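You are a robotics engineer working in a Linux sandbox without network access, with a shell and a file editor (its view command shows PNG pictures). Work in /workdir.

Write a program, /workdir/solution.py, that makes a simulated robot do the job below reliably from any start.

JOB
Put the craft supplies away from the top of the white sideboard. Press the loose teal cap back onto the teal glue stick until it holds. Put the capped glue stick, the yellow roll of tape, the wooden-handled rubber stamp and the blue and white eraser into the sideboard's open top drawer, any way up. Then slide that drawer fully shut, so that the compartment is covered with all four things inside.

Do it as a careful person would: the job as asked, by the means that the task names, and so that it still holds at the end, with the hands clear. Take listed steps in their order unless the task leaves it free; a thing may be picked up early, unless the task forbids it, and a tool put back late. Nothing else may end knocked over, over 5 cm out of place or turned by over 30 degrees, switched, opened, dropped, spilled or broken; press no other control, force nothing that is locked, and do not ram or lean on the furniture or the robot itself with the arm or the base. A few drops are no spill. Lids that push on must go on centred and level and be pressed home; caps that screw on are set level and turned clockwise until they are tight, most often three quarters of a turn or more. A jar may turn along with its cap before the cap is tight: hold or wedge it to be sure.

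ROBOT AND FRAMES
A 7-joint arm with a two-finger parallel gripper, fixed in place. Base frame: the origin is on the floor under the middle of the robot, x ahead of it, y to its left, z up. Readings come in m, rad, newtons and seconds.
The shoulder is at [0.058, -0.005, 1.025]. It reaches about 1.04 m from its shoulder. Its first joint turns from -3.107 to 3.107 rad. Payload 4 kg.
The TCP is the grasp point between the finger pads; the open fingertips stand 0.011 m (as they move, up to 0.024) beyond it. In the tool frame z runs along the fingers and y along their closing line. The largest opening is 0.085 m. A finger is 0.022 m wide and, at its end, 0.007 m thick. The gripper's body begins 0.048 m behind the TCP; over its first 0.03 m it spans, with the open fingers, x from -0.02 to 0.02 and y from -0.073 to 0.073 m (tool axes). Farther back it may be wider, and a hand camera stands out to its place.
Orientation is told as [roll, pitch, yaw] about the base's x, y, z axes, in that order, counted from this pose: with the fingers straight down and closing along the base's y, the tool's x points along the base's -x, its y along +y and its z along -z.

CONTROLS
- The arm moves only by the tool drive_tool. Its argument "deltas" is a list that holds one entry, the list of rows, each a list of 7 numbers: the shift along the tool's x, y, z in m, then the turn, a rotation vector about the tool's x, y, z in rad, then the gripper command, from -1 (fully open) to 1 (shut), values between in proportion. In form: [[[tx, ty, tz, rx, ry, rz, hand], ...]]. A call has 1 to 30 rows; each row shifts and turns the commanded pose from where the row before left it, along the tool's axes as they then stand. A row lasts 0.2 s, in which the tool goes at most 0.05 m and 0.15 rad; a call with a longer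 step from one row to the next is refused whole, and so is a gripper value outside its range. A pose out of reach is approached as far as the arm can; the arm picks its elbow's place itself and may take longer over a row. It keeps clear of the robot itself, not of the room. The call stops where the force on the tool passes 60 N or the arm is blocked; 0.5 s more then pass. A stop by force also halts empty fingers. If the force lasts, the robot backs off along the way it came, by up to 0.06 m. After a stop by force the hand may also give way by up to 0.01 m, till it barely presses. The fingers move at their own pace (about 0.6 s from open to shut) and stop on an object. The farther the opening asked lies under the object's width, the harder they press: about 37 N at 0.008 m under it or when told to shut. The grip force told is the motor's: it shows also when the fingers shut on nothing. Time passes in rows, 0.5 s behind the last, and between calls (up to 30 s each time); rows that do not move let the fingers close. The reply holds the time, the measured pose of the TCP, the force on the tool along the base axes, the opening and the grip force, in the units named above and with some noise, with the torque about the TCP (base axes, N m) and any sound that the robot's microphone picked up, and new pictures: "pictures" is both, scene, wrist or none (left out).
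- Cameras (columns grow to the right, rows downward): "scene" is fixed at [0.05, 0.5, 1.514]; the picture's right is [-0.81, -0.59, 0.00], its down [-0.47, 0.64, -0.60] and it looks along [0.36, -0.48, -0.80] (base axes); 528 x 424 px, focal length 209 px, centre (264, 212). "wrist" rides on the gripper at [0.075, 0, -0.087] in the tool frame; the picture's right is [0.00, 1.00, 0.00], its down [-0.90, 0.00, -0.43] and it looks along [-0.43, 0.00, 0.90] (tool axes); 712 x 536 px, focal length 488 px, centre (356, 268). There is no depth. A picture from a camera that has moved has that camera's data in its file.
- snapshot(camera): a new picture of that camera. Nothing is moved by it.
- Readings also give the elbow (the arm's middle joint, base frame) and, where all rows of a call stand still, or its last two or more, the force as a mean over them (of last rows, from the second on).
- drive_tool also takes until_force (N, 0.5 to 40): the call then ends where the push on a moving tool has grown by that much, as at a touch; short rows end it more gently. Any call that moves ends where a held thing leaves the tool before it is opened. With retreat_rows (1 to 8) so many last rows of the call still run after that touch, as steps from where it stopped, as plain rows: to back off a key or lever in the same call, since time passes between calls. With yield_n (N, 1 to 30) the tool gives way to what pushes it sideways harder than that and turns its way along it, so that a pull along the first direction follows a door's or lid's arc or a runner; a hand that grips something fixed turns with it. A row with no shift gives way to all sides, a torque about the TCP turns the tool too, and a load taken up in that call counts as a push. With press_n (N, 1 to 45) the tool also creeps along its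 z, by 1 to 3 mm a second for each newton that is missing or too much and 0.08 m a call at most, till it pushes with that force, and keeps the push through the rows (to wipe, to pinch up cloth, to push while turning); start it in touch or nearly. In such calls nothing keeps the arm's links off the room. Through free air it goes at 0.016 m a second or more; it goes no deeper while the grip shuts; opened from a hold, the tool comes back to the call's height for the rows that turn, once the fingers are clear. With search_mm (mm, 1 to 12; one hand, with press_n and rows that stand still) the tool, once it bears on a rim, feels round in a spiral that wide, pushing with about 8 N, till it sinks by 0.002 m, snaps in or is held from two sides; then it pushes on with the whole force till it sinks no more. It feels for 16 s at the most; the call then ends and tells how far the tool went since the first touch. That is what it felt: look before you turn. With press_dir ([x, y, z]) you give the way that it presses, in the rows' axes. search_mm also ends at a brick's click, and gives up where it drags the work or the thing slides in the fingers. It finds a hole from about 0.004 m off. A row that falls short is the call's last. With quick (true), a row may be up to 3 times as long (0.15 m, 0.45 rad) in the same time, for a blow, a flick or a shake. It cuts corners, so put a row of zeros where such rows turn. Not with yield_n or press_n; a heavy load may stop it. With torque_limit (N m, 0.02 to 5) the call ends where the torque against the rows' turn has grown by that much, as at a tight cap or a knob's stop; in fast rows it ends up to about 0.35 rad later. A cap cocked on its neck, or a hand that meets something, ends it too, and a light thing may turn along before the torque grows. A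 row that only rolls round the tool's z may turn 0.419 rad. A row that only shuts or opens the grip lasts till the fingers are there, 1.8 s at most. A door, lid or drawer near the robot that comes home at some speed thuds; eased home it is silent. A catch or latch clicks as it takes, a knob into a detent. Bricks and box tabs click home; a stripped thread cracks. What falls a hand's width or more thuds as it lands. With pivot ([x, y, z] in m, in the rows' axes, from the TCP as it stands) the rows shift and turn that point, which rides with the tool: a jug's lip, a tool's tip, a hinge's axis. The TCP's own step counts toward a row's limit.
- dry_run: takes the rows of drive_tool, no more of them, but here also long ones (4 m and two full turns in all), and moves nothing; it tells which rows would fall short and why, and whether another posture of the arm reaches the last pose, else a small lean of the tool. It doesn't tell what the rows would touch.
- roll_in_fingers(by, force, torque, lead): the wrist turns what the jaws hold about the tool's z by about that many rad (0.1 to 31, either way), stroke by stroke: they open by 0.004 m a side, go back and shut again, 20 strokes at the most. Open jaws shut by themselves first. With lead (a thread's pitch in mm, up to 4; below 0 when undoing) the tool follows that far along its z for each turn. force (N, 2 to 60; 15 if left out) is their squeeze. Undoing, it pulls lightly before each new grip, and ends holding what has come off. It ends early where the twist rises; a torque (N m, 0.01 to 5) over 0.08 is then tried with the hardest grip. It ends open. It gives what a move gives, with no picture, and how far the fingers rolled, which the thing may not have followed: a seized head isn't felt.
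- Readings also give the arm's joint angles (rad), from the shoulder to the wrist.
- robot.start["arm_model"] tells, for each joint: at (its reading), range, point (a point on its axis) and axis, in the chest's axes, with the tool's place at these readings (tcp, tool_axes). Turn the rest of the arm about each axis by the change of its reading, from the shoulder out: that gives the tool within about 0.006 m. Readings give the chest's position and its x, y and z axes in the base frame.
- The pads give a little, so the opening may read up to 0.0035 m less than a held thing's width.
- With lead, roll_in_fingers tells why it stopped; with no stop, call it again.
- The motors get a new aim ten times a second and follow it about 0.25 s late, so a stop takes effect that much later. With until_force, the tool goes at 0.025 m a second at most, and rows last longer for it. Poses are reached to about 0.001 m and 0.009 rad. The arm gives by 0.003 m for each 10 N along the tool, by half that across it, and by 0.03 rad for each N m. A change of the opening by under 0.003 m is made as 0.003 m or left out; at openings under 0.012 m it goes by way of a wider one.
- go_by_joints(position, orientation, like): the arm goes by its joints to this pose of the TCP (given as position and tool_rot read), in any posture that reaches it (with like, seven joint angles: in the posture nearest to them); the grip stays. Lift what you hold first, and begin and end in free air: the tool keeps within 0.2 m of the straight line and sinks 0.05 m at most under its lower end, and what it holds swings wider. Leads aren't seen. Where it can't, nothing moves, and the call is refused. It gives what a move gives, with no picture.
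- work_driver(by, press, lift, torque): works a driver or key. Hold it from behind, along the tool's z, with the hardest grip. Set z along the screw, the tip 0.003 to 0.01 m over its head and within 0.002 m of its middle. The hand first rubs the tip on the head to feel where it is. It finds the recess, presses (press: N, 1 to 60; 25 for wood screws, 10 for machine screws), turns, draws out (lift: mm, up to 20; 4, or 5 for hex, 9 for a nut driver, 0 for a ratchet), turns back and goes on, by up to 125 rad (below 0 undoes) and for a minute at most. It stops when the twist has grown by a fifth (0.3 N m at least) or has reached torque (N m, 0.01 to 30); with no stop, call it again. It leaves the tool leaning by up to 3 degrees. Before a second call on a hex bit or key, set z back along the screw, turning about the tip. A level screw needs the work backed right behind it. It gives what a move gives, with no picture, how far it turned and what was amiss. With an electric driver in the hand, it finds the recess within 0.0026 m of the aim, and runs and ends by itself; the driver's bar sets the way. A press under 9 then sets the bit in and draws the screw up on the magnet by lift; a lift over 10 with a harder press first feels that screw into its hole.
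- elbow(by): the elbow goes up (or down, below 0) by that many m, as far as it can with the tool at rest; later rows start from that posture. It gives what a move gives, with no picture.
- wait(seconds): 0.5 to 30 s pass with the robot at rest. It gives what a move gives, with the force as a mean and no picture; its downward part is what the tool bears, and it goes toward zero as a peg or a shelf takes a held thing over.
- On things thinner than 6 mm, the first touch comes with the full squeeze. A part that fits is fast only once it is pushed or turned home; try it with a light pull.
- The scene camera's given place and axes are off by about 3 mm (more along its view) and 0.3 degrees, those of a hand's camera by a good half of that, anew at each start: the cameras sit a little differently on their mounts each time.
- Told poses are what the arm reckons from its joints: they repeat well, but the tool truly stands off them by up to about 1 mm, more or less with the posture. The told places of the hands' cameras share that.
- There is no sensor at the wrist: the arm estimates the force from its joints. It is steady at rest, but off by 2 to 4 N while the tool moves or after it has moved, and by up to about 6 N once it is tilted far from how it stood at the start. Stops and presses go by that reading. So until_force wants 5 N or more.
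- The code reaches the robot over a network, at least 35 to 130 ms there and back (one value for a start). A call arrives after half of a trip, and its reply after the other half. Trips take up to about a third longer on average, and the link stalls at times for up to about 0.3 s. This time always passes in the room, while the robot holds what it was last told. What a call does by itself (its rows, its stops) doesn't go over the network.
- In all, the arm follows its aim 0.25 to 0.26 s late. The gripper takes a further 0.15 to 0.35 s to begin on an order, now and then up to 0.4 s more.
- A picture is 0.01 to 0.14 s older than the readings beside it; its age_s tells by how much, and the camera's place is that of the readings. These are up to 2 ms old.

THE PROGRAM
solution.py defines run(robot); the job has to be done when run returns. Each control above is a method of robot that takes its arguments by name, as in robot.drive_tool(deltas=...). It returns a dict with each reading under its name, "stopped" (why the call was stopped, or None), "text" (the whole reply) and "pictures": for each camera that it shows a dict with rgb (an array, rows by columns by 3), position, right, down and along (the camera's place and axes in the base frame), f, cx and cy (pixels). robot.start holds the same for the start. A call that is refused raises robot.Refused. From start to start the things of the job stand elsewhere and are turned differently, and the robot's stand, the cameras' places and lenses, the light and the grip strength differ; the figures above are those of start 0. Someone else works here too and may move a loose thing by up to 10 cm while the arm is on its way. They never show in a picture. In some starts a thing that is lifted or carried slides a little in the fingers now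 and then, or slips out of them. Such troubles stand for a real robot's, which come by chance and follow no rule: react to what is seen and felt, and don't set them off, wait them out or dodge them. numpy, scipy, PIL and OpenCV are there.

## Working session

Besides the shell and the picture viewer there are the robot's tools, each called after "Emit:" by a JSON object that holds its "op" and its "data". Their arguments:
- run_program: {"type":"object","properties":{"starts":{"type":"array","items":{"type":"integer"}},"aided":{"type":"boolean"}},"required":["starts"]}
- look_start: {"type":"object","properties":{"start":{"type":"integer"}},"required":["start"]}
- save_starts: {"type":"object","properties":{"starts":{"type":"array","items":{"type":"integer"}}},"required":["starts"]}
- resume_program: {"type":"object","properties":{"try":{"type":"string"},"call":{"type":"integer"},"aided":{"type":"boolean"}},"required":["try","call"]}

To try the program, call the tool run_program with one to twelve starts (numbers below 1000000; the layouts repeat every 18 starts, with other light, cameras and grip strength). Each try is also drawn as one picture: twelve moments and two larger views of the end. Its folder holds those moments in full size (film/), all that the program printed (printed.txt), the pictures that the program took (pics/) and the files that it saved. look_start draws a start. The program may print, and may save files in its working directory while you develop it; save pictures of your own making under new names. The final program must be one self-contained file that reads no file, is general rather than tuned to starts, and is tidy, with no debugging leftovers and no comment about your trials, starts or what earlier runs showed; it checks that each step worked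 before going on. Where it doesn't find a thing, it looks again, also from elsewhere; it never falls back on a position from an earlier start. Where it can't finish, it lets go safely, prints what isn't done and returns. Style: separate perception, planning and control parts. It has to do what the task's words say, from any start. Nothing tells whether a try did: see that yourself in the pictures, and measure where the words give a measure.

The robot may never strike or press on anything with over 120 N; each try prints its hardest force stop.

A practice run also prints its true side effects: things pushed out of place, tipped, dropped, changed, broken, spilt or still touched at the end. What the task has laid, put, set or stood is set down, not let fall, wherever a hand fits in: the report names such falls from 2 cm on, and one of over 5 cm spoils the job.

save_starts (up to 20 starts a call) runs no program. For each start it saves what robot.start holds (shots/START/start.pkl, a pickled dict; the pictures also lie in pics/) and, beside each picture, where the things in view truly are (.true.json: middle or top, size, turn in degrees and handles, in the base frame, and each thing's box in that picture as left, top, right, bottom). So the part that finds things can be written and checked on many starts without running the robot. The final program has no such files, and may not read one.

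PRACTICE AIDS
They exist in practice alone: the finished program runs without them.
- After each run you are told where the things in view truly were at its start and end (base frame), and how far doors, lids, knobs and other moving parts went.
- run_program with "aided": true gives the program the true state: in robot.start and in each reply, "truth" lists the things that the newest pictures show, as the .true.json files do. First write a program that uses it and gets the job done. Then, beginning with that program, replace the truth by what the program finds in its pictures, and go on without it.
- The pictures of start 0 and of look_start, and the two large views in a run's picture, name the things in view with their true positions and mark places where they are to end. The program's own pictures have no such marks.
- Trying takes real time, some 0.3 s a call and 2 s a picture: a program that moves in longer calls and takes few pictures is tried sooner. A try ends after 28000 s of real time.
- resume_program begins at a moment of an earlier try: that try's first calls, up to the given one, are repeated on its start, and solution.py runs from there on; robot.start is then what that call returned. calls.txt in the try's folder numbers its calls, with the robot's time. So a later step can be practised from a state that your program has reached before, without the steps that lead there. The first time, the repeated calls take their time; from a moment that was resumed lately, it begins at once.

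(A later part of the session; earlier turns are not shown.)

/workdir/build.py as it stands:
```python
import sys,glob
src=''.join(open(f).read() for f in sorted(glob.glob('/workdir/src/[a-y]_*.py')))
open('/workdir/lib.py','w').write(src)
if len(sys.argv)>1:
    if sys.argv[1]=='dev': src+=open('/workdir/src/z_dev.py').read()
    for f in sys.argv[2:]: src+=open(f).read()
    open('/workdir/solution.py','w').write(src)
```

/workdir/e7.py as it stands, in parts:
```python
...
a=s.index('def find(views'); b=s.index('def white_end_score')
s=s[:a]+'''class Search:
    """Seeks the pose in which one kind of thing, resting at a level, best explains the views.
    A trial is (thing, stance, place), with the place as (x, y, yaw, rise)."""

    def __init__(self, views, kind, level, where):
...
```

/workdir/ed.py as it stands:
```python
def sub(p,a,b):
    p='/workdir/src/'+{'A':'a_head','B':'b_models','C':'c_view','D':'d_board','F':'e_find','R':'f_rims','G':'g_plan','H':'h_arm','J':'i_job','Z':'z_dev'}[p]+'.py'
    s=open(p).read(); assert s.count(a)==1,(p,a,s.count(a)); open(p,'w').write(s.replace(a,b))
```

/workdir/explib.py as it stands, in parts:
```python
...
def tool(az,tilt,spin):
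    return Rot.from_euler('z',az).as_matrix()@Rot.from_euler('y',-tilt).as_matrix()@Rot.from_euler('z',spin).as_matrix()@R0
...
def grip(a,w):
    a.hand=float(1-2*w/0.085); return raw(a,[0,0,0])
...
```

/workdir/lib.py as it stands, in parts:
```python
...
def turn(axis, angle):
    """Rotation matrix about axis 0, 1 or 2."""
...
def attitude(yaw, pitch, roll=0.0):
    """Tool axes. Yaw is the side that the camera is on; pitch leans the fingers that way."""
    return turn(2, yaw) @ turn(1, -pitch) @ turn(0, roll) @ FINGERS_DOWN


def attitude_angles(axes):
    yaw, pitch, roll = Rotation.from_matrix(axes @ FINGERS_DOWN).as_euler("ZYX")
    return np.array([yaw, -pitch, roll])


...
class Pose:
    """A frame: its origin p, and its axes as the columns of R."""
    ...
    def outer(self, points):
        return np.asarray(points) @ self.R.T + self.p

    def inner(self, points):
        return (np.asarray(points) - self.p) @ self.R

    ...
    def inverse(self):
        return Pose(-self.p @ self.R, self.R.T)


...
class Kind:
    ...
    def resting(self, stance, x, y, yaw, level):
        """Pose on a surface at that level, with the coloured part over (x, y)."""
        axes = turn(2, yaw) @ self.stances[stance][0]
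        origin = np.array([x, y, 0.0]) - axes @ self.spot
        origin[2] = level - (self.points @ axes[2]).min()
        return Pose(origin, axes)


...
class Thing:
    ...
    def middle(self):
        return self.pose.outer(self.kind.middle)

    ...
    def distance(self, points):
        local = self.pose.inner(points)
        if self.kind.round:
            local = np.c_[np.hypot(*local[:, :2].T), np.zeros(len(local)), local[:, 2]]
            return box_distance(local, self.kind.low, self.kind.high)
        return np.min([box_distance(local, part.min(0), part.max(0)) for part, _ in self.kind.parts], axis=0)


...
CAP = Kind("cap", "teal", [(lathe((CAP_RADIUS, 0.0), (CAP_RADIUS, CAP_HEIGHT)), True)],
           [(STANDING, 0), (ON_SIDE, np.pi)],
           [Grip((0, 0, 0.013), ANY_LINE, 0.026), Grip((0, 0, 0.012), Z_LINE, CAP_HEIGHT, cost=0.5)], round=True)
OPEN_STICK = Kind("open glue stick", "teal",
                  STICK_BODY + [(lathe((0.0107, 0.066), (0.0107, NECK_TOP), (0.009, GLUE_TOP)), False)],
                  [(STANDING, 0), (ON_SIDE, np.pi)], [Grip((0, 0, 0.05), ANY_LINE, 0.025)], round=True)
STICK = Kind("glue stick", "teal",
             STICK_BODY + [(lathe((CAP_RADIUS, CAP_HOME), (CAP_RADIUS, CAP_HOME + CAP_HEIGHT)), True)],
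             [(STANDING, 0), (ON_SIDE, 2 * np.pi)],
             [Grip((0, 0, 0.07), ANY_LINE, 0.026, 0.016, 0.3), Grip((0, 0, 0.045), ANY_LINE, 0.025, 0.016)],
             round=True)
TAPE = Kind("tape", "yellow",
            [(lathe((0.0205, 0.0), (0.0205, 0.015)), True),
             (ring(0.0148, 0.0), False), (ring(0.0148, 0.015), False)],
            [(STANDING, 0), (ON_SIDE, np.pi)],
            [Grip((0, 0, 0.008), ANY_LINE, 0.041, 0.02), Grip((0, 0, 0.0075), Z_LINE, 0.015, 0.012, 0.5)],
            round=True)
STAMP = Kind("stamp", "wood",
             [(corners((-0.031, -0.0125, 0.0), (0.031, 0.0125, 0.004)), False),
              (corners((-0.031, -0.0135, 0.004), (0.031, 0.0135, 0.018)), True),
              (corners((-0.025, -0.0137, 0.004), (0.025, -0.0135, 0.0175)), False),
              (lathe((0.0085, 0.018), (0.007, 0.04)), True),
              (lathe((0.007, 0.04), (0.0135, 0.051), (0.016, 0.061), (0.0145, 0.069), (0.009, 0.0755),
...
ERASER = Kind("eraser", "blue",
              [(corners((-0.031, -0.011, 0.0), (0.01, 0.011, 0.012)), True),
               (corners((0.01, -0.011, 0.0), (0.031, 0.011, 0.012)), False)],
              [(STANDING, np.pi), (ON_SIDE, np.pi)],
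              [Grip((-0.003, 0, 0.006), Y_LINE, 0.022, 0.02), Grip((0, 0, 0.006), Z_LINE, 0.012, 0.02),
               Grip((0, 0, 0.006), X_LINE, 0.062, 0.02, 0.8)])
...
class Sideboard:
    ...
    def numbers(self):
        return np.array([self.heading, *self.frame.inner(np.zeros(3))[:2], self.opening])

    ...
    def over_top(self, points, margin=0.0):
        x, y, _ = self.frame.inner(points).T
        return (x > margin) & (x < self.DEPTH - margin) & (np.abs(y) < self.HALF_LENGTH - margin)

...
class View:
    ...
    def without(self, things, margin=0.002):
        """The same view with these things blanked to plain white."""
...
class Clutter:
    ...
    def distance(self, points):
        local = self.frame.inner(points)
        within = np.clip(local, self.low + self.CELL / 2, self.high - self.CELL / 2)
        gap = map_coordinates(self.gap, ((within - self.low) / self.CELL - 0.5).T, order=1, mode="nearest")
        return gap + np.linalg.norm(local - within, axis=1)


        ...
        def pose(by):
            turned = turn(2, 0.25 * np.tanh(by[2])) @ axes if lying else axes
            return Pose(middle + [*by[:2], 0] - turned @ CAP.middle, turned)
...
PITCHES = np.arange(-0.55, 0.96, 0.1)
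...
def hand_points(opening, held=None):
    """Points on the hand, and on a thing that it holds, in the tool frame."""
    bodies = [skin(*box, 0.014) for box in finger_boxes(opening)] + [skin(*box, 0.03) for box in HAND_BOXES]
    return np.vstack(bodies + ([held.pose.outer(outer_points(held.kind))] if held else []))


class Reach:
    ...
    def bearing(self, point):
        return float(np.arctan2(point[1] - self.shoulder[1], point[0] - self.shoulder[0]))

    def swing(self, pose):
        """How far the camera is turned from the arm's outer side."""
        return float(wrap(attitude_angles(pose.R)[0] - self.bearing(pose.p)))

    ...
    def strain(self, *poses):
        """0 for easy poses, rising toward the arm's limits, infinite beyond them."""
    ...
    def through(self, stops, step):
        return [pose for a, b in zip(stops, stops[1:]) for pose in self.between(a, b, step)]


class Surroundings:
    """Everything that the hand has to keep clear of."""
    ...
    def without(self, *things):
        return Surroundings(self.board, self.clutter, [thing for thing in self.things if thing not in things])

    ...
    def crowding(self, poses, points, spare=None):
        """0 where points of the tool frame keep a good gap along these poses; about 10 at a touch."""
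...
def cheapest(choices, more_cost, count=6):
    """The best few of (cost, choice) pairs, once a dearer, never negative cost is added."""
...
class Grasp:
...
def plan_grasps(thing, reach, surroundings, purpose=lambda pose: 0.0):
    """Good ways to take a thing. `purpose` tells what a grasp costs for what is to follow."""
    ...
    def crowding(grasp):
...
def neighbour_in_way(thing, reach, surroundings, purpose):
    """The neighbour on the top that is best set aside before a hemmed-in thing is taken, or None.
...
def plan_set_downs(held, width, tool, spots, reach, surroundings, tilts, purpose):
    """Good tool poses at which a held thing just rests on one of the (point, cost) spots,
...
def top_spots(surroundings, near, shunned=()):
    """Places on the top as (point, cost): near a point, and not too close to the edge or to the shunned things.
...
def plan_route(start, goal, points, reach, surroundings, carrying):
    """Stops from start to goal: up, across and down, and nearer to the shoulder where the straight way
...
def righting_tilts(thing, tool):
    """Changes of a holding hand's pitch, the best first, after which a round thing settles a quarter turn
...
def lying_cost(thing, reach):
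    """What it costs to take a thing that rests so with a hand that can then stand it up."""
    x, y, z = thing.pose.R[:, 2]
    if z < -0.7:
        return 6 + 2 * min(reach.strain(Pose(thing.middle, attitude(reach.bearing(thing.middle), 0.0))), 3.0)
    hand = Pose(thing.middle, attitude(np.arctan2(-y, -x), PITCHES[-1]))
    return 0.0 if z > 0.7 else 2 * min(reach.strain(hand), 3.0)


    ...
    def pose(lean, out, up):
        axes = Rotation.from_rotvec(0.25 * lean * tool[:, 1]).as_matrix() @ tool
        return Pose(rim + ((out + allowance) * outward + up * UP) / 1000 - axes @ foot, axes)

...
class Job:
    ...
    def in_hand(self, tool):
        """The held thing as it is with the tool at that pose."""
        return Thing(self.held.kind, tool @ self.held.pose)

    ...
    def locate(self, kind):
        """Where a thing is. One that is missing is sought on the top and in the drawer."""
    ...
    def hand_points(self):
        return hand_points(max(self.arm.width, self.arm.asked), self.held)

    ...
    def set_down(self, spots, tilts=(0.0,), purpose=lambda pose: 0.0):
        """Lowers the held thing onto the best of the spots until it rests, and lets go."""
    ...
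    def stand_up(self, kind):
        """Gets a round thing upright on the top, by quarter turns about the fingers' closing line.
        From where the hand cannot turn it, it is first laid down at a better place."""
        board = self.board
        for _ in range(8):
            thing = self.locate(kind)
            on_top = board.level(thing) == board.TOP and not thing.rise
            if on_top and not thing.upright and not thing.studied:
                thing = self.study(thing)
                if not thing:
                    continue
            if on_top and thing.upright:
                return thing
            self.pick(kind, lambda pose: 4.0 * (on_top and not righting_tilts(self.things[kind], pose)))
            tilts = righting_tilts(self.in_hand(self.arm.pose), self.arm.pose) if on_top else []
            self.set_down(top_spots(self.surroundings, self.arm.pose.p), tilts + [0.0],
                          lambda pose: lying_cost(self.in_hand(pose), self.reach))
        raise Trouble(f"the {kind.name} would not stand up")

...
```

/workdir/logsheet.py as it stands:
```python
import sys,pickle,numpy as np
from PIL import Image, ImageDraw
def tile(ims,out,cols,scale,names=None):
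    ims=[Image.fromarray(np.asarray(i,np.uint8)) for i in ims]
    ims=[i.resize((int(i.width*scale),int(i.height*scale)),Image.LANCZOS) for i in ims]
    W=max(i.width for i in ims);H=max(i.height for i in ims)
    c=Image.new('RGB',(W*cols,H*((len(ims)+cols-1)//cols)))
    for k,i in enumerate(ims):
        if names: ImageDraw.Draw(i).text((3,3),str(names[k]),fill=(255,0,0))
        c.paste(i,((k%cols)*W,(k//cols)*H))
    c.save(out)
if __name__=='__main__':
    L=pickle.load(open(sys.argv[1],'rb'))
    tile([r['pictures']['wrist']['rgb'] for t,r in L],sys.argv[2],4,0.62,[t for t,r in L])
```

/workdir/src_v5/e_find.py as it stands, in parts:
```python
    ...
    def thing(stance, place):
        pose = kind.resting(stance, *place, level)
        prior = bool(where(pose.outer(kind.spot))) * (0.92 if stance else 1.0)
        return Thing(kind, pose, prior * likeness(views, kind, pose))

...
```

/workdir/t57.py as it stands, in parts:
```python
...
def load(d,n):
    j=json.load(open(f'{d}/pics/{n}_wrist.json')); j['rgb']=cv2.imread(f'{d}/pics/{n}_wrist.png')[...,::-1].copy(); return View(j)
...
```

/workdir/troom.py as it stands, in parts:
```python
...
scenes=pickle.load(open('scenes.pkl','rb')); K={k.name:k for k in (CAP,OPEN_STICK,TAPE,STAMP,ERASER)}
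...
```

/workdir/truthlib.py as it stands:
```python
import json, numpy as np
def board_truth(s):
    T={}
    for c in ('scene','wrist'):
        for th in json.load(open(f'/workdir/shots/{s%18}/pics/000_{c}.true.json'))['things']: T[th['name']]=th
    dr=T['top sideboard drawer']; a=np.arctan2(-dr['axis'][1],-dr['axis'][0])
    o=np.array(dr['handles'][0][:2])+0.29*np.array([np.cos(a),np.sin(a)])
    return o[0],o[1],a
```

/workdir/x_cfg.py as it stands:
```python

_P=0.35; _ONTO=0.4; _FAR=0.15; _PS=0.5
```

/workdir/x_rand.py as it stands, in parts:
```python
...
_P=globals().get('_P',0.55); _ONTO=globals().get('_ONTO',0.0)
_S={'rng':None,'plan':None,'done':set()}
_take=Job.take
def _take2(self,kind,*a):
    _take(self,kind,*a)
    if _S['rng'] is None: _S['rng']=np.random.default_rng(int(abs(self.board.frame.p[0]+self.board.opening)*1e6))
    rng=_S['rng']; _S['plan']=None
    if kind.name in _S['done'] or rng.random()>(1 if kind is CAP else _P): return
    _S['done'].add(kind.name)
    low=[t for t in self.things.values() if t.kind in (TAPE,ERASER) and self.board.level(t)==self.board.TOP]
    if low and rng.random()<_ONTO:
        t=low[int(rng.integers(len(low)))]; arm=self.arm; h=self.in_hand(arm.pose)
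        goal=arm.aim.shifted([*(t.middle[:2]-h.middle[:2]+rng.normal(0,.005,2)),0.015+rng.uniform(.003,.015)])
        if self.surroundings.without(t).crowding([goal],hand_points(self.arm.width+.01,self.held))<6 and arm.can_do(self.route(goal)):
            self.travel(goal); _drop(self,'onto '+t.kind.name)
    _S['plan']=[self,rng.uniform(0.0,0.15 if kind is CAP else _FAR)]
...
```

```bash
cd /workdir && python - <<'E'
from ed import sub
sub('G','''    """What it costs to take a thing that rests so with a hand that can then stand it up."""
    x, y, z = thing.pose.R[:, 2]
    if z < -0.7:
        return 6 + 2 * min(reach.strain(Pose(thing.middle, attitude(reach.bearing(thing.middle), 0.0))), 3.0)
    hand = Pose(thing.middle, attitude(np.arctan2(-y, -x), PITCHES[-1]))
    return 0.0 if z > 0.7 else 2 * min(reach.strain(hand), 3.0)
''','''    """How hard it is to stand up a round thing that rests so. It is easiest with its top toward the arm."""
    x, y, z = thing.pose.R[:, 2]
    if z < -0.7:
        return 12 + 10 * np.hypot(*(thing.middle - reach.shoulder)[:2])
    hand = Pose(thing.middle, attitude(np.arctan2(-y, -x), PITCHES[-1]))
    return 0.0 if z > 0.7 else 3 * abs(reach.swing(hand)) + min(reach.strain(hand), 3.0)
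''')
sub('J','''lambda pose: 4.0 * (on_top''','''lambda pose: 7.0 * (on_top''')
sub('J','''            self.set_down(top_spots(self.surroundings, self.arm.pose.p), tilts + [0.0],''','''            self.set_down(top_spots(self.surroundings, self.arm.pose.p, self.things.values()), tilts + [0.0],''')
E
python build.py; cat troom.py | head -30; cat collect.py | head -30; nproc; python - <<'E'
import pickle,sys
sys.path.insert(0,'/workdir')
from lib import *
d=pickle.load(open('/workdir/scenes.pkl','rb')); print(type(d),len(d)); 
x=d[0] if isinstance(d,list) else next(iter(d.items())); print(x)
E
```

```text
from dev import *
scenes=pickle.load(open('scenes.pkl','rb')); K={k.name:k for k in (CAP,OPEN_STICK,TAPE,STAMP,ERASER)}
rng=np.random.default_rng(int(sys.argv[1]))
def best(T,kind,reach,board,cl,purpose=lambda p:0.):
    g=plan_grasps(T[kind],reach,Surroundings(board,cl,list(T.values())),purpose); return g[0] if g else None
def trial(lay,move):
    reach,board,things,cl=scenes[lay]; T={K[n]:Thing(K[n],p) for n,p in things}; note=f'lay{lay}'
    if move:
        while True:
            k=list(T)[rng.integers(5)]; a=rng.uniform(0,7); d=rng.uniform(.04,.1)
            new=Thing(k,T[k].pose.shifted([d*np.cos(a),d*np.sin(a),0])); P=new.pose.outer(k.points)
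            gaps=[t.distance(P).min() for t in T.values() if t.kind is not k]
            if 0.003<min(gaps)<0.02 and board.over_top(P,0.01).all() and cl[1].distance(P).min()>0.01: break
        T[k]=new; note+=f' moved {k.name} gap {min(gaps):.3f}'
    for kind in (CAP,TAPE,STAMP,ERASER):
        purpose=(lambda p:capping_cost(p,T[OPEN_STICK],reach)) if kind is CAP else lambda p:0.
        for _ in range(3):
            t0=time.time(); n=neighbour_in_way(T[kind],reach,Surroundings(board,cl,list(T.values())),purpose)
            if not n: break
            g=best(T,n.kind,reach,board,cl); note+=f' [{n.kind.name} aside {time.time()-t0:.0f}s cr{g.crowding if g else 99:.1f}'
            if not g: break
            held=Thing(n.kind,g.pose.inverse()@n.pose); del T[n.kind]
            ps=plan_set_downs(held,g.width,g.pose,top_spots(Surroundings(board,cl,[]),n.middle,T.values()),reach,Surroundings(board,cl,list(T.values())),(0.,),lambda p:0.)
            T[n.kind]=Thing(n.kind,ps[0]@held.pose); note+=f" {np.round(board.frame.inner(n.middle)[:2],2)}->{np.round(board.frame.inner(T[n.kind].middle)[:2],2)}]"
        g=best(T,kind,reach,board,cl,purpose); note+=f' {kind.name} {g.crowding if g else 99:.1f}'
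        del T[kind]
        if kind is CAP: del T[OPEN_STICK]
    print(note,flush=True)
if sys.argv[1]=='0':
    for lay in (17,1): trial(lay,False)
import sys, pickle
exec(open('/workdir/src/a_head.py').read())
SH=np.array([0.058,-0.005,1.025])
def pose_of(r): return Pose(np.array(r['position']),Rotation.from_euler('xyz',r['tool_rot']).as_matrix()@np.diag([-1.,1,-1]))
def az(p): return np.arctan2(p[1]-SH[1],p[0]-SH[0])
class Arm:
    def __init__(s,robot): s.robot=robot; s.r=robot.start; s.aim=pose_of(s.r); s.hand=-1.; s.log=[('start',s.r)]
    def send(s,poses,tag=None,pics='wrist'):
        rows=[]
        for q in poses:
            d=s.aim.inverse()@q; rows.append([*map(float,d.p),*map(float,Rotation.from_matrix(d.R).as_rotvec()),s.hand]); s.aim=q
        if tag: rows+=[[0.]*6+[s.hand]]*2
        for i in range(0,len(rows),30):
            s.r=s.robot.drive_tool(deltas=[rows[i:i+30]],pictures=pics if tag and i+30>=len(rows) else 'none')
        e=np.linalg.norm(pose_of(s.r).p-s.aim.p)
        print(tag,s.r['stopped'],round(e,4),s.r['joint angles'],s.r['elbow'])
        if e>0.004: s.aim=pose_of(s.r)
        if tag: s.log.append((tag,s.r))
    def go(s,q,tag=None,pics='wrist'):
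        a0=attitude_angles(s.aim.R);a1=attitude_angles(q.R)
        a0[0]=az(s.aim.p)+wrap(a0[0]-az(s.aim.p));a1[0]=az(q.p)+wrap(a1[0]-az(q.p))
        n=int(max(1,np.ceil(np.linalg.norm(q.p-s.aim.p)/.04),np.ceil(np.abs(a1-a0).sum()/.13))); p0=s.aim.p
        s.send([Pose(p0+(q.p-p0)*t,attitude(*(a0+(a1-a0)*t))) for t in np.arange(1,n+1)/n],tag,pics)
def run(robot):
    a=Arm(robot); T={t['name']:t for t in robot.start['truth']}
    w=robot.start['pictures']['wrist']; cam=a.aim.inverse()@Pose(np.array(w['position']),np.array([w['right'],w['down'],w['along']]).T)
    dr=T['top sideboard drawer']; h=np.arctan2(-dr['axis'][1],-dr['axis'][0]); R=turn(2,h)
    B=Pose(np.array([*dr['handles'][0][:2],0])+R@[.29,0,0],R)
    q7=robot.start['joint angles'][6]
    for k in range(2):
2
<class 'dict'> 18
(12, (<lib.Reach object at 0x7f0b2aadf4d0>, Sideboard(frame=Pose(p=array([ 0.32453909, -0.57975804,  0.        ]), R=array([[ 0.7088005 ,  0.70540899,  0.        ],
       [-0.70540899,  0.7088005 ,  0.        ],
       [ 0.        ,  0.        ,  1.        ]])), opening=0.279), [('cap', Pose(p=array([ 0.40054145, -0.68248727,  0.8       ]), R=array([[1., 0., 0.],
       [0., 1., 0.],
       [0., 0., 1.]]))), ('open glue stick', Pose(p=array([ 0.25967721, -0.66137755,  0.8       ]), R=array([[1., 0., 0.],
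       [0., 1., 0.],
       [0., 0., 1.]]))), ('tape', Pose(p=array([ 0.46797158, -0.47240748,  0.8       ]), R=array([[1., 0., 0.],
       [0., 1., 0.],
       [0., 0., 1.]]))), ('stamp', Pose(p=array([ 0.47989236, -0.63100465,  0.8       ]), R=array([[-0.72001208,  0.69396153,  0.        ],
       [-0.69396153, -0.72001208,  0.        ],
       [ 0.        ,  0.        ,  1.        ]]))), ('eraser', Pose(p=array([ 0.21447612, -0.86024354,  0.8       ]), R=array([[-0.5530587 , -0.83314229,  0.        ],
       [ 0.83314229, -0.5530587 ,  0.        ],
       [ 0.        ,  0.        ,  1.        ]])))], [<lib.Clutter object at 0x7f0b11af3b60>, <lib.Clutter object at 0x7f0b104011d0>]))
```

```bash
cd /workdir && cat > tstand.py <<'E'
from dev import *
scenes=pickle.load(open('scenes.pkl','rb')); K={k.name:k for k in (CAP,OPEN_STICK,TAPE,STAMP,ERASER)}
rng=np.random.default_rng(int(sys.argv[1]))
def settle(t,level):
    z=t.pose.R[2,2]; m=t.middle; a=t.pose.R[:,2]
    topple=np.arctan2(t.kind.high[0],t.kind.middle[2])
    if z>np.cos(topple): return Thing(t.kind,t.kind.resting(0,m[0],m[1],0,level))
    if z<-np.cos(topple): return Thing(t.kind,Pose(np.array([m[0],m[1],level+t.kind.high[2]]),turn(0,np.pi)))
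    return Thing(t.kind,t.kind.resting(1,m[0],m[1],np.arctan2(a[1],a[0])+np.pi/2,level))
def trial(lay):
    reach,board,things,cl=scenes[lay]; T={K[n]:Thing(K[n],p) for n,p in things}
    k=CAP if rng.random()<.7 else OPEN_STICK
    while True:
        m=T[k].middle+[*rng.uniform(-.12,.12,2),0]
        new=Thing(k,k.resting(1,m[0],m[1],rng.uniform(0,7),.8)) if k is OPEN_STICK or rng.random()<.7 else Thing(k,Pose(np.array([m[0],m[1],.824]),turn(0,np.pi)))
        P=new.pose.outer(k.points)
        if min(t.distance(P).min() for t in T.values() if t.kind is not k)>0.002 and board.over_top(P,0.005).all() and cl[1].distance(P).min()>0.01: break
    T[k]=new; note=f'lay{lay} d{-board.numbers[1]:.2f} {k.name} {np.round(board.frame.inner(new.middle)[:2],2)} z{new.pose.R[2,2]:.0f}:'
    S=lambda: Surroundings(board,cl,list(T.values()))
    for it in range(8):
        t=T[k]
        if t.upright: break
        purpose=lambda pose: 7.0*(not righting_tilts(t,pose))
        for _ in range(3):
            n=neighbour_in_way(t,reach,S(),purpose)
            if not n: break
            g=plan_grasps(n,reach,S()); note+=f' [{n.kind.name} aside]'
            if not g: break
            g=g[0]; held=Thing(n.kind,g.pose.inverse()@n.pose); del T[n.kind]
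            ps=plan_set_downs(held,g.width,g.pose,top_spots(S(),n.middle,T.values()),reach,S(),(0.,),lambda p:0.)
            T[n.kind]=Thing(n.kind,ps[0]@held.pose)
        g=plan_grasps(t,reach,S(),purpose)
        if not g: note+=' NOGRASP'; break
        g=g[0]; held=Thing(k,g.pose.inverse()@t.pose); del T[k]
        tilts=righting_tilts(t,g.pose)
        ps=plan_set_downs(held,g.width,g.pose,top_spots(S(),g.pose.p,T.values()),reach,S(),tilts+[0.],lambda p:lying_cost(Thing(k,p@held.pose),reach))
        p=ps[0]; r=plan_route(g.pose,p,hand_points(g.width,held),reach,S(),True); st=reach.strain(*reach.through(r,.02))
        T[k]=settle(Thing(k,p@held.pose),.8)
        note+=f" (cr{g.crowding:.0f} p{attitude_angles(g.pose.R)[1]:.2f}>{attitude_angles(p.R)[1]:.2f} sw{reach.swing(g.pose):.1f}>{reach.swing(p):.1f} st{st:.1f} c{S().without(T[k]).crowding([p],hand_points(g.width+.02,held)):.0f})"
    print('OK ' if T[k].upright else 'BAD',note,flush=True)
for rep in range(int(sys.argv[2])):
    for lay in sorted(scenes): trial(lay)
E
(timeout 550 python tstand.py 1 2 > o0.txt 2>&1 &); timeout 550 python tstand.py 2 2 > o1.txt 2>&1; sleep 20; cat o0.txt o1.txt | awk '{n=gsub(/\(cr/,"(cr"); print $1,n}' | sort | uniq -c; cat o0.txt o1.txt | awk '{n=gsub(/\(cr/,"(cr"); if (n>2 || $1!="OK" || /inf/) print}' | cut -c1-400
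```

```text
      5 BAD 8
     21 OK 1
     43 OK 2
      3 OK 3
BAD lay3 d0.59 cap [ 0.11 -0.11] z0: (cr0 p0.35>0.35 sw1.0>-1.4 st0.7 c0) (cr0 p0.45>0.45 sw-1.4>-1.4 st0.6 c0) (cr0 p0.45>0.45 sw-1.4>-1.4 st0.6 c0) (cr0 p0.45>0.45 sw-1.4>-1.4 st0.6 c0) (cr0 p0.45>0.45 sw-1.4>-1.4 st0.6 c0) (cr0 p0.45>0.45 sw-1.4>-1.4 st0.6 c0) (cr0 p0.45>0.45 sw-1.4>-1.4 st0.6 c0) (cr0 p0.45>0.45 sw-1.4>-1.4 st0.6 c0)
OK  lay7 d0.64 cap [0.24 0.02] z0: (cr0 p0.55>0.55 sw-0.6>1.1 st0.3 c0) (cr0 p0.35>0.35 sw-0.5>1.1 st0.3 c0) (cr0 p0.55>-0.56 sw-0.5>2.2 st1.2 c0)
BAD lay3 d0.59 cap [0.09 0.04] z0: (cr0 p0.55>0.55 sw0.9>-1.9 st1.5 c0) (cr0 p0.25>0.25 sw-0.4>-1.4 st0.8 c0) (cr0 p0.45>0.45 sw-1.4>-1.4 st0.6 c0) (cr0 p0.45>0.45 sw-1.4>-1.4 st0.6 c0) (cr0 p0.45>0.45 sw-1.4>-1.4 st0.6 c0) (cr0 p0.45>0.45 sw-1.4>-1.4 st0.6 c0) (cr0 p0.45>0.45 sw-1.4>-1.4 st0.6 c0) (cr0 p0.45>0.45 sw-1.4>-1.4 st0.6 c0)
BAD lay10 d0.64 cap [0.14 0.06] z0: (cr0 p0.45>0.45 sw-0.4>0.9 st0.6 c0) (cr0 p0.45>0.45 sw0.9>0.9 st0.3 c0) (cr0 p0.45>0.45 sw0.9>0.9 st0.3 c0) (cr0 p0.45>0.45 sw0.9>0.9 st0.3 c0) (cr0 p0.45>0.45 sw0.9>0.9 st0.3 c0) (cr0 p0.45>0.45 sw0.9>0.9 st0.3 c0) (cr0 p0.45>0.45 sw0.9>0.9 st0.3 c0) (cr0 p0.45>0.45 sw0.9>0.9 st0.3 c0)
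OK  lay16 d0.64 open glue stick [ 0.24 -0.06] z0: (cr0 p0.55>0.55 sw-0.4>1.8 st0.9 c0) (cr0 p0.25>0.25 sw-1.4>0.0 st0.5 c0) (cr0 p0.85>-0.56 sw0.0>1.8 st0.9 c0)
BAD lay3 d0.59 cap [0.12 0.07] z-1: (cr0 p0.55>-0.56 sw0.0>1.5 st0.5 c1) (cr0 p0.25>0.25 sw-0.1>-1.4 st1.0 c0) (cr0 p0.45>0.45 sw-1.4>-1.4 st0.6 c0) (cr0 p0.45>0.45 sw-1.4>-1.4 st0.6 c0) (cr0 p0.45>0.45 sw-1.4>-1.4 st0.6 c0) (cr0 p0.45>0.45 sw-1.4>-1.4 st0.6 c0) (cr0 p0.45>0.45 sw-1.4>-1.4 st0.6 c0) (cr0 p0.45>0.45 sw-1.4>-1.4 st0.6 c0)
BAD lay10 d0.64 cap [0.2 0. ] z0: (cr2 p0.95>0.95 sw0.6>1.2 st0.6 c0) (cr0 p0.75>0.75 sw1.2>1.2 st0.5 c0) (cr0 p0.75>0.75 sw1.2>1.2 st0.5 c0) (cr0 p0.75>0.75 sw1.2>1.2 st0.5 c0) (cr0 p0.75>0.75 sw1.2>1.2 st0.5 c0) (cr0 p0.75>0.75 sw1.2>1.2 st0.5 c0) (cr0 p0.75>0.75 sw1.2>1.2 st0.5 c0) (cr0 p0.75>0.75 sw1.2>1.2 st0.5 c0)
OK  lay16 d0.64 cap [0.27 0.09] z-1: (cr1 p0.75>-0.47 sw-0.7>-1.3 stinf c1) (cr0 p0.55>-0.56 sw-1.4>1.8 st0.8 c0)
OK  lay17 d0.64 cap [ 0.11 -0.1 ] z0: [open glue stick aside] (cr6 p0.25>0.25 sw0.3>1.3 st0.5 c0) (cr0 p0.25>0.25 sw-0.3>1.3 st0.5 c0) (cr0 p0.55>-0.56 sw-0.3>1.8 st0.8 c0)
```

```bash
cd /workdir && python - <<'E'
from ed import sub
sub('G','''def lying_cost(thing, reach):''','''def righting_cost(thing, tool):
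    """What a grasp costs for standing a round thing up. One that cannot do it should be fit to turn it round."""
    return 0.0 if righting_tilts(thing, tool) else 7 + 10 * max(0.0, thing.pose.R[:, 2] @ tool.R[:, 2])


def lying_cost(thing, reach):''')
sub('J','''lambda pose: 7.0 * (on_top and not righting_tilts(self.things[kind], pose)))''','''lambda pose: on_top * righting_cost(self.things[kind], pose))''')
E
python build.py; sed -i 's/purpose=lambda pose: 7.0\*(not righting_tilts(t,pose))/purpose=lambda pose: righting_cost(t,pose)/' tstand.py
(timeout 560 python tstand.py 1 4 > o0.txt 2>&1 &); timeout 560 python tstand.py 2 4 > o1.txt 2>&1; sleep 10; cat o0.txt o1.txt | awk '{n=gsub(/\(cr/,"(cr"); print $1,n}' | sort | uniq -c; cat o0.txt o1.txt | awk '{n=gsub(/\(cr/,"(cr"); if (n>3 || $1!="OK" || /inf/) print}' | cut -c1-300
```

```text
      1 BAD 0
      4 BAD 8
     40 OK 1
     85 OK 2
      5 OK 3
      2 OK 4
BAD lay3 d0.59 cap [ 0.11 -0.11] z0: (cr0 p0.35>0.35 sw1.0>-1.4 st0.7 c0) (cr0 p0.45>0.45 sw-1.4>-1.4 st0.6 c0) (cr0 p0.45>0.45 sw-1.4>-1.4 st0.6 c0) (cr0 p0.45>0.45 sw-1.4>-1.4 st0.6 c0) (cr0 p0.45>0.45 sw-1.4>-1.4 st0.6 c0) (cr0 p0.45>0.45 sw-1.4>-1.4 st0.6 c0) (cr0 p0.45>0.45 sw-1.4>-1.4 st0.6 c0
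BAD lay3 d0.59 cap [0.14 0.05] z0: (cr0 p0.45>0.45 sw-0.2>-1.9 st0.9 c0) (cr0 p0.25>0.25 sw-0.4>-1.4 st0.8 c0) (cr0 p0.45>0.45 sw-1.4>-1.4 st0.6 c0) (cr0 p0.45>0.45 sw-1.4>-1.4 st0.6 c0) (cr0 p0.45>0.45 sw-1.4>-1.4 st0.6 c0) (cr0 p0.45>0.45 sw-1.4>-1.4 st0.6 c0) (cr0 p0.45>0.45 sw-1.4>-1.4 st0.6 c0)
BAD lay4 d0.59 open glue stick [0.16 0.1 ] z0: NOGRASP
OK  lay10 d0.64 cap [ 0.17 -0.04] z-1: (cr0 p0.55>-0.56 sw-0.0>-1.8 st1.0 c0) (cr0 p0.25>0.25 sw1.4>0.9 st1.3 c0) (cr1 p0.25>0.25 sw-0.7>1.4 st1.4 c0) (cr0 p0.55>-0.56 sw-0.2>-2.2 st1.4 c0)
BAD lay3 d0.59 cap [0.1  0.08] z-1: (cr0 p0.55>-0.56 sw0.0>1.5 st0.5 c1) (cr0 p0.25>0.25 sw-0.1>-1.4 st1.0 c0) (cr0 p0.45>0.45 sw-1.4>-1.4 st0.6 c0) (cr0 p0.45>0.45 sw-1.4>-1.4 st0.6 c0) (cr0 p0.45>0.45 sw-1.4>-1.4 st0.6 c0) (cr0 p0.45>0.45 sw-1.4>-1.4 st0.6 c0) (cr0 p0.45>0.45 sw-1.4>-1.4 st0.6 c0)
OK  lay10 d0.64 cap [0.08 0.04] z-1: (cr0 p0.55>-0.56 sw0.0>-1.8 st0.8 c0) (cr0 p0.25>0.25 sw1.4>0.9 st1.3 c0) (cr1 p0.25>0.25 sw-0.7>1.4 st1.4 c0) (cr0 p0.55>-0.56 sw-0.2>-2.2 st1.4 c0)
BAD lay3 d0.59 cap [0.12 0.07] z-1: (cr0 p0.55>-0.56 sw0.0>1.5 st0.5 c1) (cr0 p0.25>0.25 sw-0.1>-1.4 st1.0 c0) (cr0 p0.45>0.45 sw-1.4>-1.4 st0.6 c0) (cr0 p0.45>0.45 sw-1.4>-1.4 st0.6 c0) (cr0 p0.45>0.45 sw-1.4>-1.4 st0.6 c0) (cr0 p0.45>0.45 sw-1.4>-1.4 st0.6 c0) (cr0 p0.45>0.45 sw-1.4>-1.4 st0.6 c0)
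OK  lay4 d0.59 cap [0.21 0.05] z0: (cr0 p0.45>0.45 sw-0.4>1.8 stinf c0) (cr0 p-0.15>0.96 sw1.8>-0.5 st0.8 c0)
OK  lay16 d0.64 cap [0.27 0.09] z-1: (cr1 p0.75>-0.47 sw-0.7>-1.3 stinf c1) (cr0 p0.55>-0.56 sw-1.4>1.8 st0.8 c0)
OK  lay15 d0.59 cap [ 0.2  -0.09] z0: (cr3 p0.65>0.65 sw-1.0>-1.6 stinf c0) (cr0 p0.55>-0.56 sw1.6>1.6 st0.6 c0)
```

```bash
cd /workdir && sed -i 's/        note+=f" (cr{g.crowding:.0f} p/        if os.environ.get("V"): print(lay,g.width,np.round(board.frame.inner(t.middle),2),"need",round(reach.swing(Pose(t.middle,attitude(np.arctan2(-t.pose.R[1,2],-t.pose.R[0,2]),.9))),2),"bear",round(reach.bearing(t.middle),2),tilts,"cost",round(righting_cost(t,g.pose),1))\n&/; s/for lay in sorted(scenes): trial(lay)/for lay in (map(int,sys.argv[3:]) if sys.argv[3:] else sorted(scenes)): trial(lay)/; 1s/$/\nimport os/' tstand.py; V=1 python tstand.py 3 3 3 | cut -c1-200
```

```text
3 0.024 [0.06 0.05 0.81] need 1.55 bear 0.68 [] cost 7.0
3 0.026 [0.07 0.06 0.81] need 0.89 bear 0.68 [np.float64(-1.1085852905032831)] cost 0.0
OK  lay3 d0.59 cap [0.06 0.05] z0: (cr0 p0.35>0.35 sw-0.0>-0.7 st0.1 c0) (cr3 p0.55>-0.56 sw0.9>2.2 st1.2 c0)
3 0.026 [ 0.12 -0.1   0.81] need 1.11 bear 0.46 [np.float64(-1.1085852905032831)] cost 0.0
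3 0.024 [ 0.04 -0.21  0.81] need 1.48 bear 0.36 [] cost 7.0
3 0.024 [ 0.13 -0.18  0.81] need 0.17 bear 0.35 [] cost 7.0
3 0.024 [ 0.13 -0.18  0.81] need 0.17 bear 0.35 [] cost 7.0
3 0.024 [ 0.13 -0.18  0.81] need 0.17 bear 0.35 [] cost 7.0
3 0.024 [ 0.13 -0.18  0.81] need 0.17 bear 0.35 [] cost 7.0
3 0.024 [ 0.13 -0.18  0.81] need 0.17 bear 0.35 [] cost 7.0
3 0.024 [ 0.13 -0.18  0.81] need 0.17 bear 0.35 [] cost 7.0
BAD lay3 d0.59 cap [ 0.12 -0.1 ] z-1: (cr0 p0.55>-0.56 sw0.9>1.5 st0.5 c1) (cr0 p0.25>0.25 sw-0.1>-1.4 st1.0 c0) (cr0 p0.45>0.45 sw-1.4>-1.4 st0.6 c0) (cr0 p0.45>0.45 sw-1.4>-1.4 st0.6 c0) (cr0 p0.45>
3 0.026 [ 0.1  -0.02  0.81] need -1.18 bear 0.58 [np.float64(-1.2241380495761864), np.float64(-1.1085852905032831)] cost 0.0
OK  lay3 d0.59 cap [ 0.1  -0.02] z0: [open glue stick aside] (cr0 p0.75>-0.47 sw-1.2>-2.2 st1.2 c0)
```

```bash
cd /workdir && python - <<'E'
from ed import sub
sub('J','''        board = self.board
        for _ in range(8):
            thing = self.locate(kind)
            on_top''','''        board, before = self.board, []
        for _ in range(8):
            thing = self.locate(kind)
            on_top''')
sub('J','''            self.set_down(top_spots(self.surroundings, self.arm.pose.p, self.things.values()), tilts + [0.0],
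                          lambda pose: lying_cost(self.in_hand(pose), self.reach))
''','''            self.set_down(top_spots(self.surroundings, self.arm.pose.p, [*self.things.values(), *before]),
                          tilts + [0.0], lambda pose: lying_cost(self.in_hand(pose), self.reach))
            before.append(thing)
''')
E
python build.py; python - <<'E'
s=open('/workdir/tstand.py').read()
s=s.replace("    for it in range(8):","    before=[]\n    for it in range(8):").replace("top_spots(S(),g.pose.p,T.values()),reach,S(),tilts","top_spots(S(),g.pose.p,[*T.values(),*before]),reach,S(),tilts").replace("        T[k]=settle(","        before.append(t); T[k]=settle(")
open('/workdir/tstand.py','w').write(s)
E
(timeout 560 python tstand.py 5 4 > o0.txt 2>&1 &); timeout 560 python tstand.py 6 8 3 3 10 17 7 16 4 15 13 > o1.txt 2>&1; sleep 10; cat o0.txt o1.txt | awk '{n=gsub(/\(cr/,"(cr"); print $1,n}' | sort | uniq -c; cat o0.txt o1.txt | awk '{n=gsub(/\(cr/,"(cr"); if (n>4 || $1!="OK") print}' | cut -c1-400
```

```text
      8 BAD 0
      2 BAD 8
     44 OK 1
     69 OK 2
     15 OK 3
      3 OK 5
      2 OK 7
      1 OK 8
BAD lay10 d0.64 open glue stick [0.21 0.08] z0: (cr0 p0.55>0.55 sw0.2>0.9 st0.5 c0) (cr0 p0.45>0.45 sw0.9>0.9 st0.3 c0) (cr0 p0.45>0.45 sw0.9>-0.9 st0.8 c0) (cr0 p0.45>0.45 sw-0.8>-0.9 st0.2 c0) (cr0 p0.45>0.45 sw-0.8>0.4 st0.9 c0) (cr0 p0.45>0.45 sw0.4>0.4 st0.4 c0) (cr0 p0.45>0.45 sw0.4>0.4 st0.4 c0) (cr0 p0.45>0.45 sw0.4>0.9 st0.7 c0)
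BAD lay11 d0.64 open glue stick [0.14 0.16] z0: NOGRASP
OK  lay17 d0.64 cap [ 0.13 -0.04] z-1: [open glue stick aside] (cr0 p0.55>-0.56 sw0.8>1.8 st0.8 c0) (cr0 p0.25>0.25 sw0.3>-1.3 st0.5 c0) (cr0 p0.55>0.55 sw0.3>0.1 st0.0 c0) (cr0 p0.55>0.55 sw0.1>0.1 st0.0 c0) (cr0 p0.55>0.55 sw0.1>-0.1 st0.0 c0) (cr0 p0.55>0.55 sw-0.1>-0.1 st0.0 c0) (cr0 p0.55>-0.56 sw-0.1>-1.9 st1.0 c2)
BAD lay17 d0.64 cap [ 0.12 -0.05] z-1: [open glue stick aside] (cr0 p0.55>-0.56 sw0.3>1.8 st0.8 c0) (cr0 p0.25>0.25 sw0.3>-1.3 st0.5 c0) (cr0 p0.55>0.55 sw0.3>0.1 st0.0 c0) (cr0 p0.55>0.55 sw0.1>0.1 st0.0 c0) (cr0 p0.55>0.55 sw0.1>-0.1 st0.0 c0) (cr0 p0.55>0.55 sw-0.1>-0.1 st0.0 c0) (cr0 p0.55>0.55 sw-0.1>0.0 st1.1 c0) (cr0 p0.65>0.65 sw0.0>0.0 st0.0 c0)
OK  lay17 d0.64 cap [ 0.04 -0.2 ] z-1: (cr1 p-0.25>0.97 sw-1.6>0.6 st1.8 c0) (cr0 p0.65>0.65 sw0.6>-0.4 st1.5 c0) (cr0 p0.65>0.65 sw-0.4>-0.5 st0.1 c0) (cr0 p0.65>0.65 sw-0.5>-0.5 st0.1 c0) (cr0 p0.65>0.65 sw-0.5>-0.9 st0.3 c0) (cr0 p0.05>0.05 sw-0.9>2.2 st2.1 c0) (cr0 p0.55>-0.56 sw-0.9>-2.2 st1.9 c2)
BAD lay11 d0.64 open glue stick [0.15 0.26] z0: NOGRASP
BAD lay10 d0.64 open glue stick [ 0.26 -0.04] z0: NOGRASP
BAD lay16 d0.64 open glue stick [0.22 0.12] z0: NOGRASP
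BAD lay13 d0.64 open glue stick [0.13 0.12] z0: NOGRASP
OK  lay3 d0.59 cap [0.13 0.07] z-1: (cr0 p0.55>-0.56 sw0.1>1.5 st0.5 c1) (cr0 p0.25>0.25 sw-0.1>-1.4 st1.0 c0) (cr0 p0.45>0.45 sw-1.4>-1.1 st0.6 c0) (cr0 p0.55>0.55 sw-1.1>-1.0 st0.3 c1) (cr7 p0.55>-0.56 sw0.6>2.2 st1.2 c1)
BAD lay17 d0.64 open glue stick [ 0.15 -0.13] z0: NOGRASP
OK  lay3 d0.59 cap [0.05 0.01] z-1: (cr0 p0.55>-0.56 sw-1.2>1.5 st1.6 c1) (cr0 p0.25>0.25 sw-0.1>-1.4 st1.0 c0) (cr0 p0.45>0.45 sw-1.4>-1.1 st0.6 c0) (cr0 p0.55>0.55 sw-1.1>-1.0 st0.3 c1) (cr7 p0.55>-0.56 sw0.6>2.2 st1.2 c1)
BAD lay4 d0.59 open glue stick [0.18 0.11] z0: NOGRASP
OK  lay3 d0.59 cap [0.16 0.08] z-1: (cr0 p0.55>-0.56 sw0.1>1.5 st0.5 c1) (cr0 p0.25>0.25 sw-0.1>-1.4 st1.0 c0) (cr0 p0.45>0.45 sw-1.4>-1.1 st0.6 c0) (cr0 p0.55>0.55 sw-1.1>-1.0 st0.3 c1) (cr7 p0.55>-0.56 sw0.6>2.2 st1.2 c1)
BAD lay10 d0.64 open glue stick [0.14 0.07] z0: NOGRASP
OK  lay15 d0.59 open glue stick [ 0.11 -0.13] z0: [stamp aside] [cap aside] (cr0 p0.25>0.25 sw-0.6>-0.8 st0.5 c0) (cr0 p0.35>0.35 sw-0.8>0.7 st0.4 c0) (cr0 p0.35>0.35 sw0.7>-0.3 st0.8 c0) (cr0 p0.35>0.35 sw-0.3>0.4 st0.8 c0) (cr0 p0.35>0.35 sw0.4>0.4 st0.5 c0) (cr0 p0.35>0.35 sw0.4>-1.9 st2.0 c0) (cr6 p0.15>0.15 sw-1.9>2.3 st1.5 c2) [cap aside] (cr0 p0.85>-0.56 sw-0.9>-1.5 st0.6 c0)
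```

```bash
cd /workdir && python - <<'E'
from ed import sub
sub('G','''        return 12 + 10 * np.hypot''','''        return 18 + 10 * np.hypot''')
sub('G','''0.0 if z > 0.7 else 3 * abs(reach.swing(hand))''','''0.0 if z > 0.7 else 4 + 3 * abs(reach.swing(hand))''')
E
python build.py; cat > tlie.py <<'E'
from dev import *
scenes=pickle.load(open('scenes.pkl','rb')); K={k.name:k for k in (CAP,OPEN_STICK,TAPE,STAMP,ERASER)}
rng=np.random.default_rng(int(sys.argv[1]))
def trial(lay,k):
    reach,board,things,cl=scenes[lay]; T={K[n]:Thing(K[n],p) for n,p in things}
    m0=T[OPEN_STICK if k is STICK else k].middle
    for g in [CAP,OPEN_STICK,TAPE,STAMP,ERASER]:
        del T[g]
        if g is k or k is STICK and g is OPEN_STICK: break
    while True:
        m=m0+[*rng.uniform(-.07,.07,2),0]; st=int(rng.choice([1,2,1,2,3])) if k is STAMP else 1 if k is STICK else int(rng.integers(2))
        new=Thing(k,k.resting(st,m[0],m[1],rng.uniform(0,7),.8))
        P=new.pose.outer(k.points)
        if min([t.distance(P).min() for t in T.values()]+[1])>0.002 and board.over_top(P,0.005).all() and cl[1].distance(P).min()>0.01: break
    T[k]=new; g=plan_grasps(new,reach,Surroundings(board,cl,list(T.values())))
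    g0=g or plan_grasps(new,reach,Surroundings(board,cl,[new])); g1=g0 or plan_grasps(new,reach,Surroundings(board,[],[new]))
    print('OK' if g and g[0].crowding<9 else 'TIGHT' if g else 'NEIGH' if g0 else 'CLUTTER' if g1 else 'REACH',k.name.replace(' ','_'),f'lay{lay} st{st}',np.round(board.frame.inner(new.middle)[:2],2),flush=True)
for rep in range(int(sys.argv[2])):
    for lay in sorted(scenes):
        for k in (STAMP,STAMP,STICK,ERASER,TAPE): trial(lay,k)
E
(timeout 560 python tlie.py 5 4 > o0.txt 2>&1 &); timeout 560 python tlie.py 6 4 > o1.txt 2>&1; sleep 10; cat o0.txt o1.txt | awk '{print $2,$1}' | sort | uniq -c; cat o0.txt o1.txt | grep -v "^OK" | grep stamp | sort
```

```text
    143 eraser OK
      1 eraser TIGHT
      1 glue_stick NEIGH
    122 glue_stick OK
     19 glue_stick REACH
      2 glue_stick TIGHT
    231 stamp OK
     55 stamp REACH
      2 stamp TIGHT
      1 tape NEIGH
    143 tape OK
REACH stamp lay0 st2 [ 0.17 -0.19]
REACH stamp lay1 st1 [ 0.14 -0.21]
REACH stamp lay1 st1 [ 0.15 -0.12]
REACH stamp lay1 st2 [ 0.18 -0.2 ]
REACH stamp lay10 st2 [ 0.14 -0.15]
REACH stamp lay10 st2 [ 0.16 -0.11]
REACH stamp lay10 st2 [ 0.17 -0.16]
REACH stamp lay10 st3 [ 0.09 -0.15]
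REACH stamp lay10 st3 [ 0.15 -0.11]
REACH stamp lay10 st3 [ 0.15 -0.22]
REACH stamp lay10 st3 [ 0.18 -0.14]
REACH stamp lay11 st1 [ 0.07 -0.23]
REACH stamp lay11 st2 [ 0.05 -0.15]
REACH stamp lay11 st2 [ 0.08 -0.13]
REACH stamp lay11 st2 [ 0.1  -0.23]
REACH stamp lay11 st3 [ 0.04 -0.18]
REACH stamp lay11 st3 [ 0.1  -0.24]
REACH stamp lay12 st1 [0.11 0.03]
REACH stamp lay12 st1 [0.12 0.06]
REACH stamp lay12 st2 [0.17 0.02]
REACH stamp lay12 st3 [0.19 0.11]
REACH stamp lay14 st2 [ 0.19 -0.13]
REACH stamp lay14 st2 [ 0.23 -0.17]
REACH stamp lay14 st2 [ 0.23 -0.2 ]
REACH stamp lay15 st3 [ 0.17 -0.14]
REACH stamp lay15 st3 [ 0.18 -0.17]
REACH stamp lay17 st3 [ 0.1  -0.11]
REACH stamp lay2 st1 [ 0.13 -0.49]
REACH stamp lay2 st1 [ 0.15 -0.47]
REACH stamp lay2 st1 [ 0.19 -0.49]
REACH stamp lay2 st2 [ 0.18 -0.47]
REACH stamp lay2 st2 [ 0.18 -0.48]
REACH stamp lay2 st3 [ 0.18 -0.37]
REACH stamp lay5 st1 [ 0.15 -0.24]
REACH stamp lay6 st1 [ 0.19 -0.24]
REACH stamp lay6 st2 [ 0.22 -0.26]
REACH stamp lay6 st3 [ 0.2  -0.27]
REACH stamp lay7 st1 [ 0.18 -0.25]
REACH stamp lay7 st1 [ 0.19 -0.31]
REACH stamp lay7 st1 [ 0.21 -0.32]
REACH stamp lay7 st2 [ 0.16 -0.31]
REACH stamp lay7 st2 [ 0.19 -0.33]
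REACH stamp lay7 st2 [ 0.19 -0.34]
REACH stamp lay7 st2 [ 0.2  -0.35]
REACH stamp lay7 st3 [ 0.18 -0.41]
REACH stamp lay7 st3 [ 0.2  -0.32]
REACH stamp lay8 st1 [ 0.21 -0.17]
REACH stamp lay8 st2 [ 0.2  -0.07]
REACH stamp lay8 st2 [ 0.28 -0.14]
REACH stamp lay8 st2 [ 0.31 -0.13]
REACH stamp lay8 st3 [ 0.27 -0.16]
REACH stamp lay9 st1 [ 0.19 -0.13]
REACH stamp lay9 st1 [ 0.21 -0.13]
REACH stamp lay9 st1 [ 0.22 -0.2 ]
REACH stamp lay9 st2 [ 0.11 -0.08]
TIGHT stamp lay12 st3 [0.16 0.06]
TIGHT stamp lay2 st2 [ 0.12 -0.49]
```

```bash
cd /workdir && python - <<'E'
from ed import sub
sub('G','''def plan_grasps(thing, reach, surroundings, purpose=lambda pose: 0.0):
    """Good ways to take a thing. `purpose` tells what a grasp costs for what is to follow."""''','''def plan_grasps(thing, reach, surroundings, purpose=lambda pose: 0.0, skews=(0.0,)):
    """Good ways to take a thing. `purpose` tells what a grasp costs for what is to follow.
    Where the fingers cannot come square to the thing, they come askew and turn it as they close."""''')
sub('G','''            for side, pitch in itertools.product((-1, 1), PITCHES):
                yaw = np.arctan2(closing[1], closing[0]) + side * np.pi / 2
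''','''            for side, skew, pitch in itertools.product((-1, 1), skews, PITCHES):
                yaw = np.arctan2(closing[1], closing[0]) + side * np.pi / 2 + skew
''')
sub('G','''cost = grip.cost + 3 * (pitch - 0.3) ** 2 + reach''','''cost = grip.cost + 5 * abs(skew) + 3 * (pitch - 0.3) ** 2 + reach''')
sub('G','''        return grasp.crowding if grasp.crowding < 14 else np.inf
    return cheapest(choices, crowding)
''','''        return grasp.crowding if grasp.crowding < 14 else np.inf
    grasps = cheapest(choices, crowding)
    return grasps if grasps or any(skews) else plan_grasps(thing, reach, surroundings, purpose, SKEWS)
''')
sub('G','''TIP_CLEARANCE = 0.003
''','''SKEWS = (-0.5, -0.35, -0.2, 0.2, 0.35, 0.5)
TIP_CLEARANCE = 0.003
''')
E
python build.py; (timeout 560 python tlie.py 5 4 > o0.txt 2>&1 &); timeout 560 python tlie.py 6 4 > o1.txt 2>&1; sleep 10; cat o0.txt o1.txt | awk '{print $2,$1}' | sort | uniq -c; cat o0.txt o1.txt | grep -v "^OK" | grep -v TIGHT| sort
```

```text
    143 eraser OK
      1 eraser TIGHT
    140 glue_stick OK
      2 glue_stick REACH
      2 glue_stick TIGHT
      1 stamp CLUTTER
    280 stamp OK
      5 stamp REACH
      2 stamp TIGHT
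    144 tape OK
CLUTTER stamp lay7 st3 [ 0.2  -0.32]
REACH glue_stick lay10 st1 [0.22 0.09]
REACH glue_stick lay10 st1 [0.24 0.04]
REACH stamp lay10 st3 [ 0.18 -0.14]
REACH stamp lay7 st1 [ 0.21 -0.32]
REACH stamp lay7 st2 [ 0.19 -0.33]
REACH stamp lay7 st3 [ 0.18 -0.41]
REACH stamp lay8 st3 [ 0.27 -0.16]
```

```bash
cd /workdir && python - <<'E'
s=open('x_rand.py').read()
s=s.replace("rng.random()>(1 if kind is CAP else _P)","rng.random()>_PK.get(kind.name,1 if kind is CAP else _P)")
s=s.replace("_S={'rng'","_PK=globals().get('_PK',{})\n_S={'rng'")
open('x_rand.py','w').write(s)
E
cat > x_skew.py <<'E'

_pg=plan_grasps
def plan_grasps(thing,reach,S,purpose=lambda p:0.,skews=(0.,)):
    if not thing.upright and thing.kind in (STAMP,STICK,OPEN_STICK) and not any(skews):
        r=_pg(thing,reach,S,purpose,(-.5,.5))
        if r: return r
    return _pg(thing,reach,S,purpose,skews)
E
printf "\n_P=0.0; _ONTO=0.0; _FAR=0.06; _PS=1.0; _PK={'cap':0.0,'stamp':1.0}\n" > x_cfg.py; python build.py dev x_cfg.py x_rand.py x_skew.py && python -c "import solution" && echo ok
```

```text
ok
```

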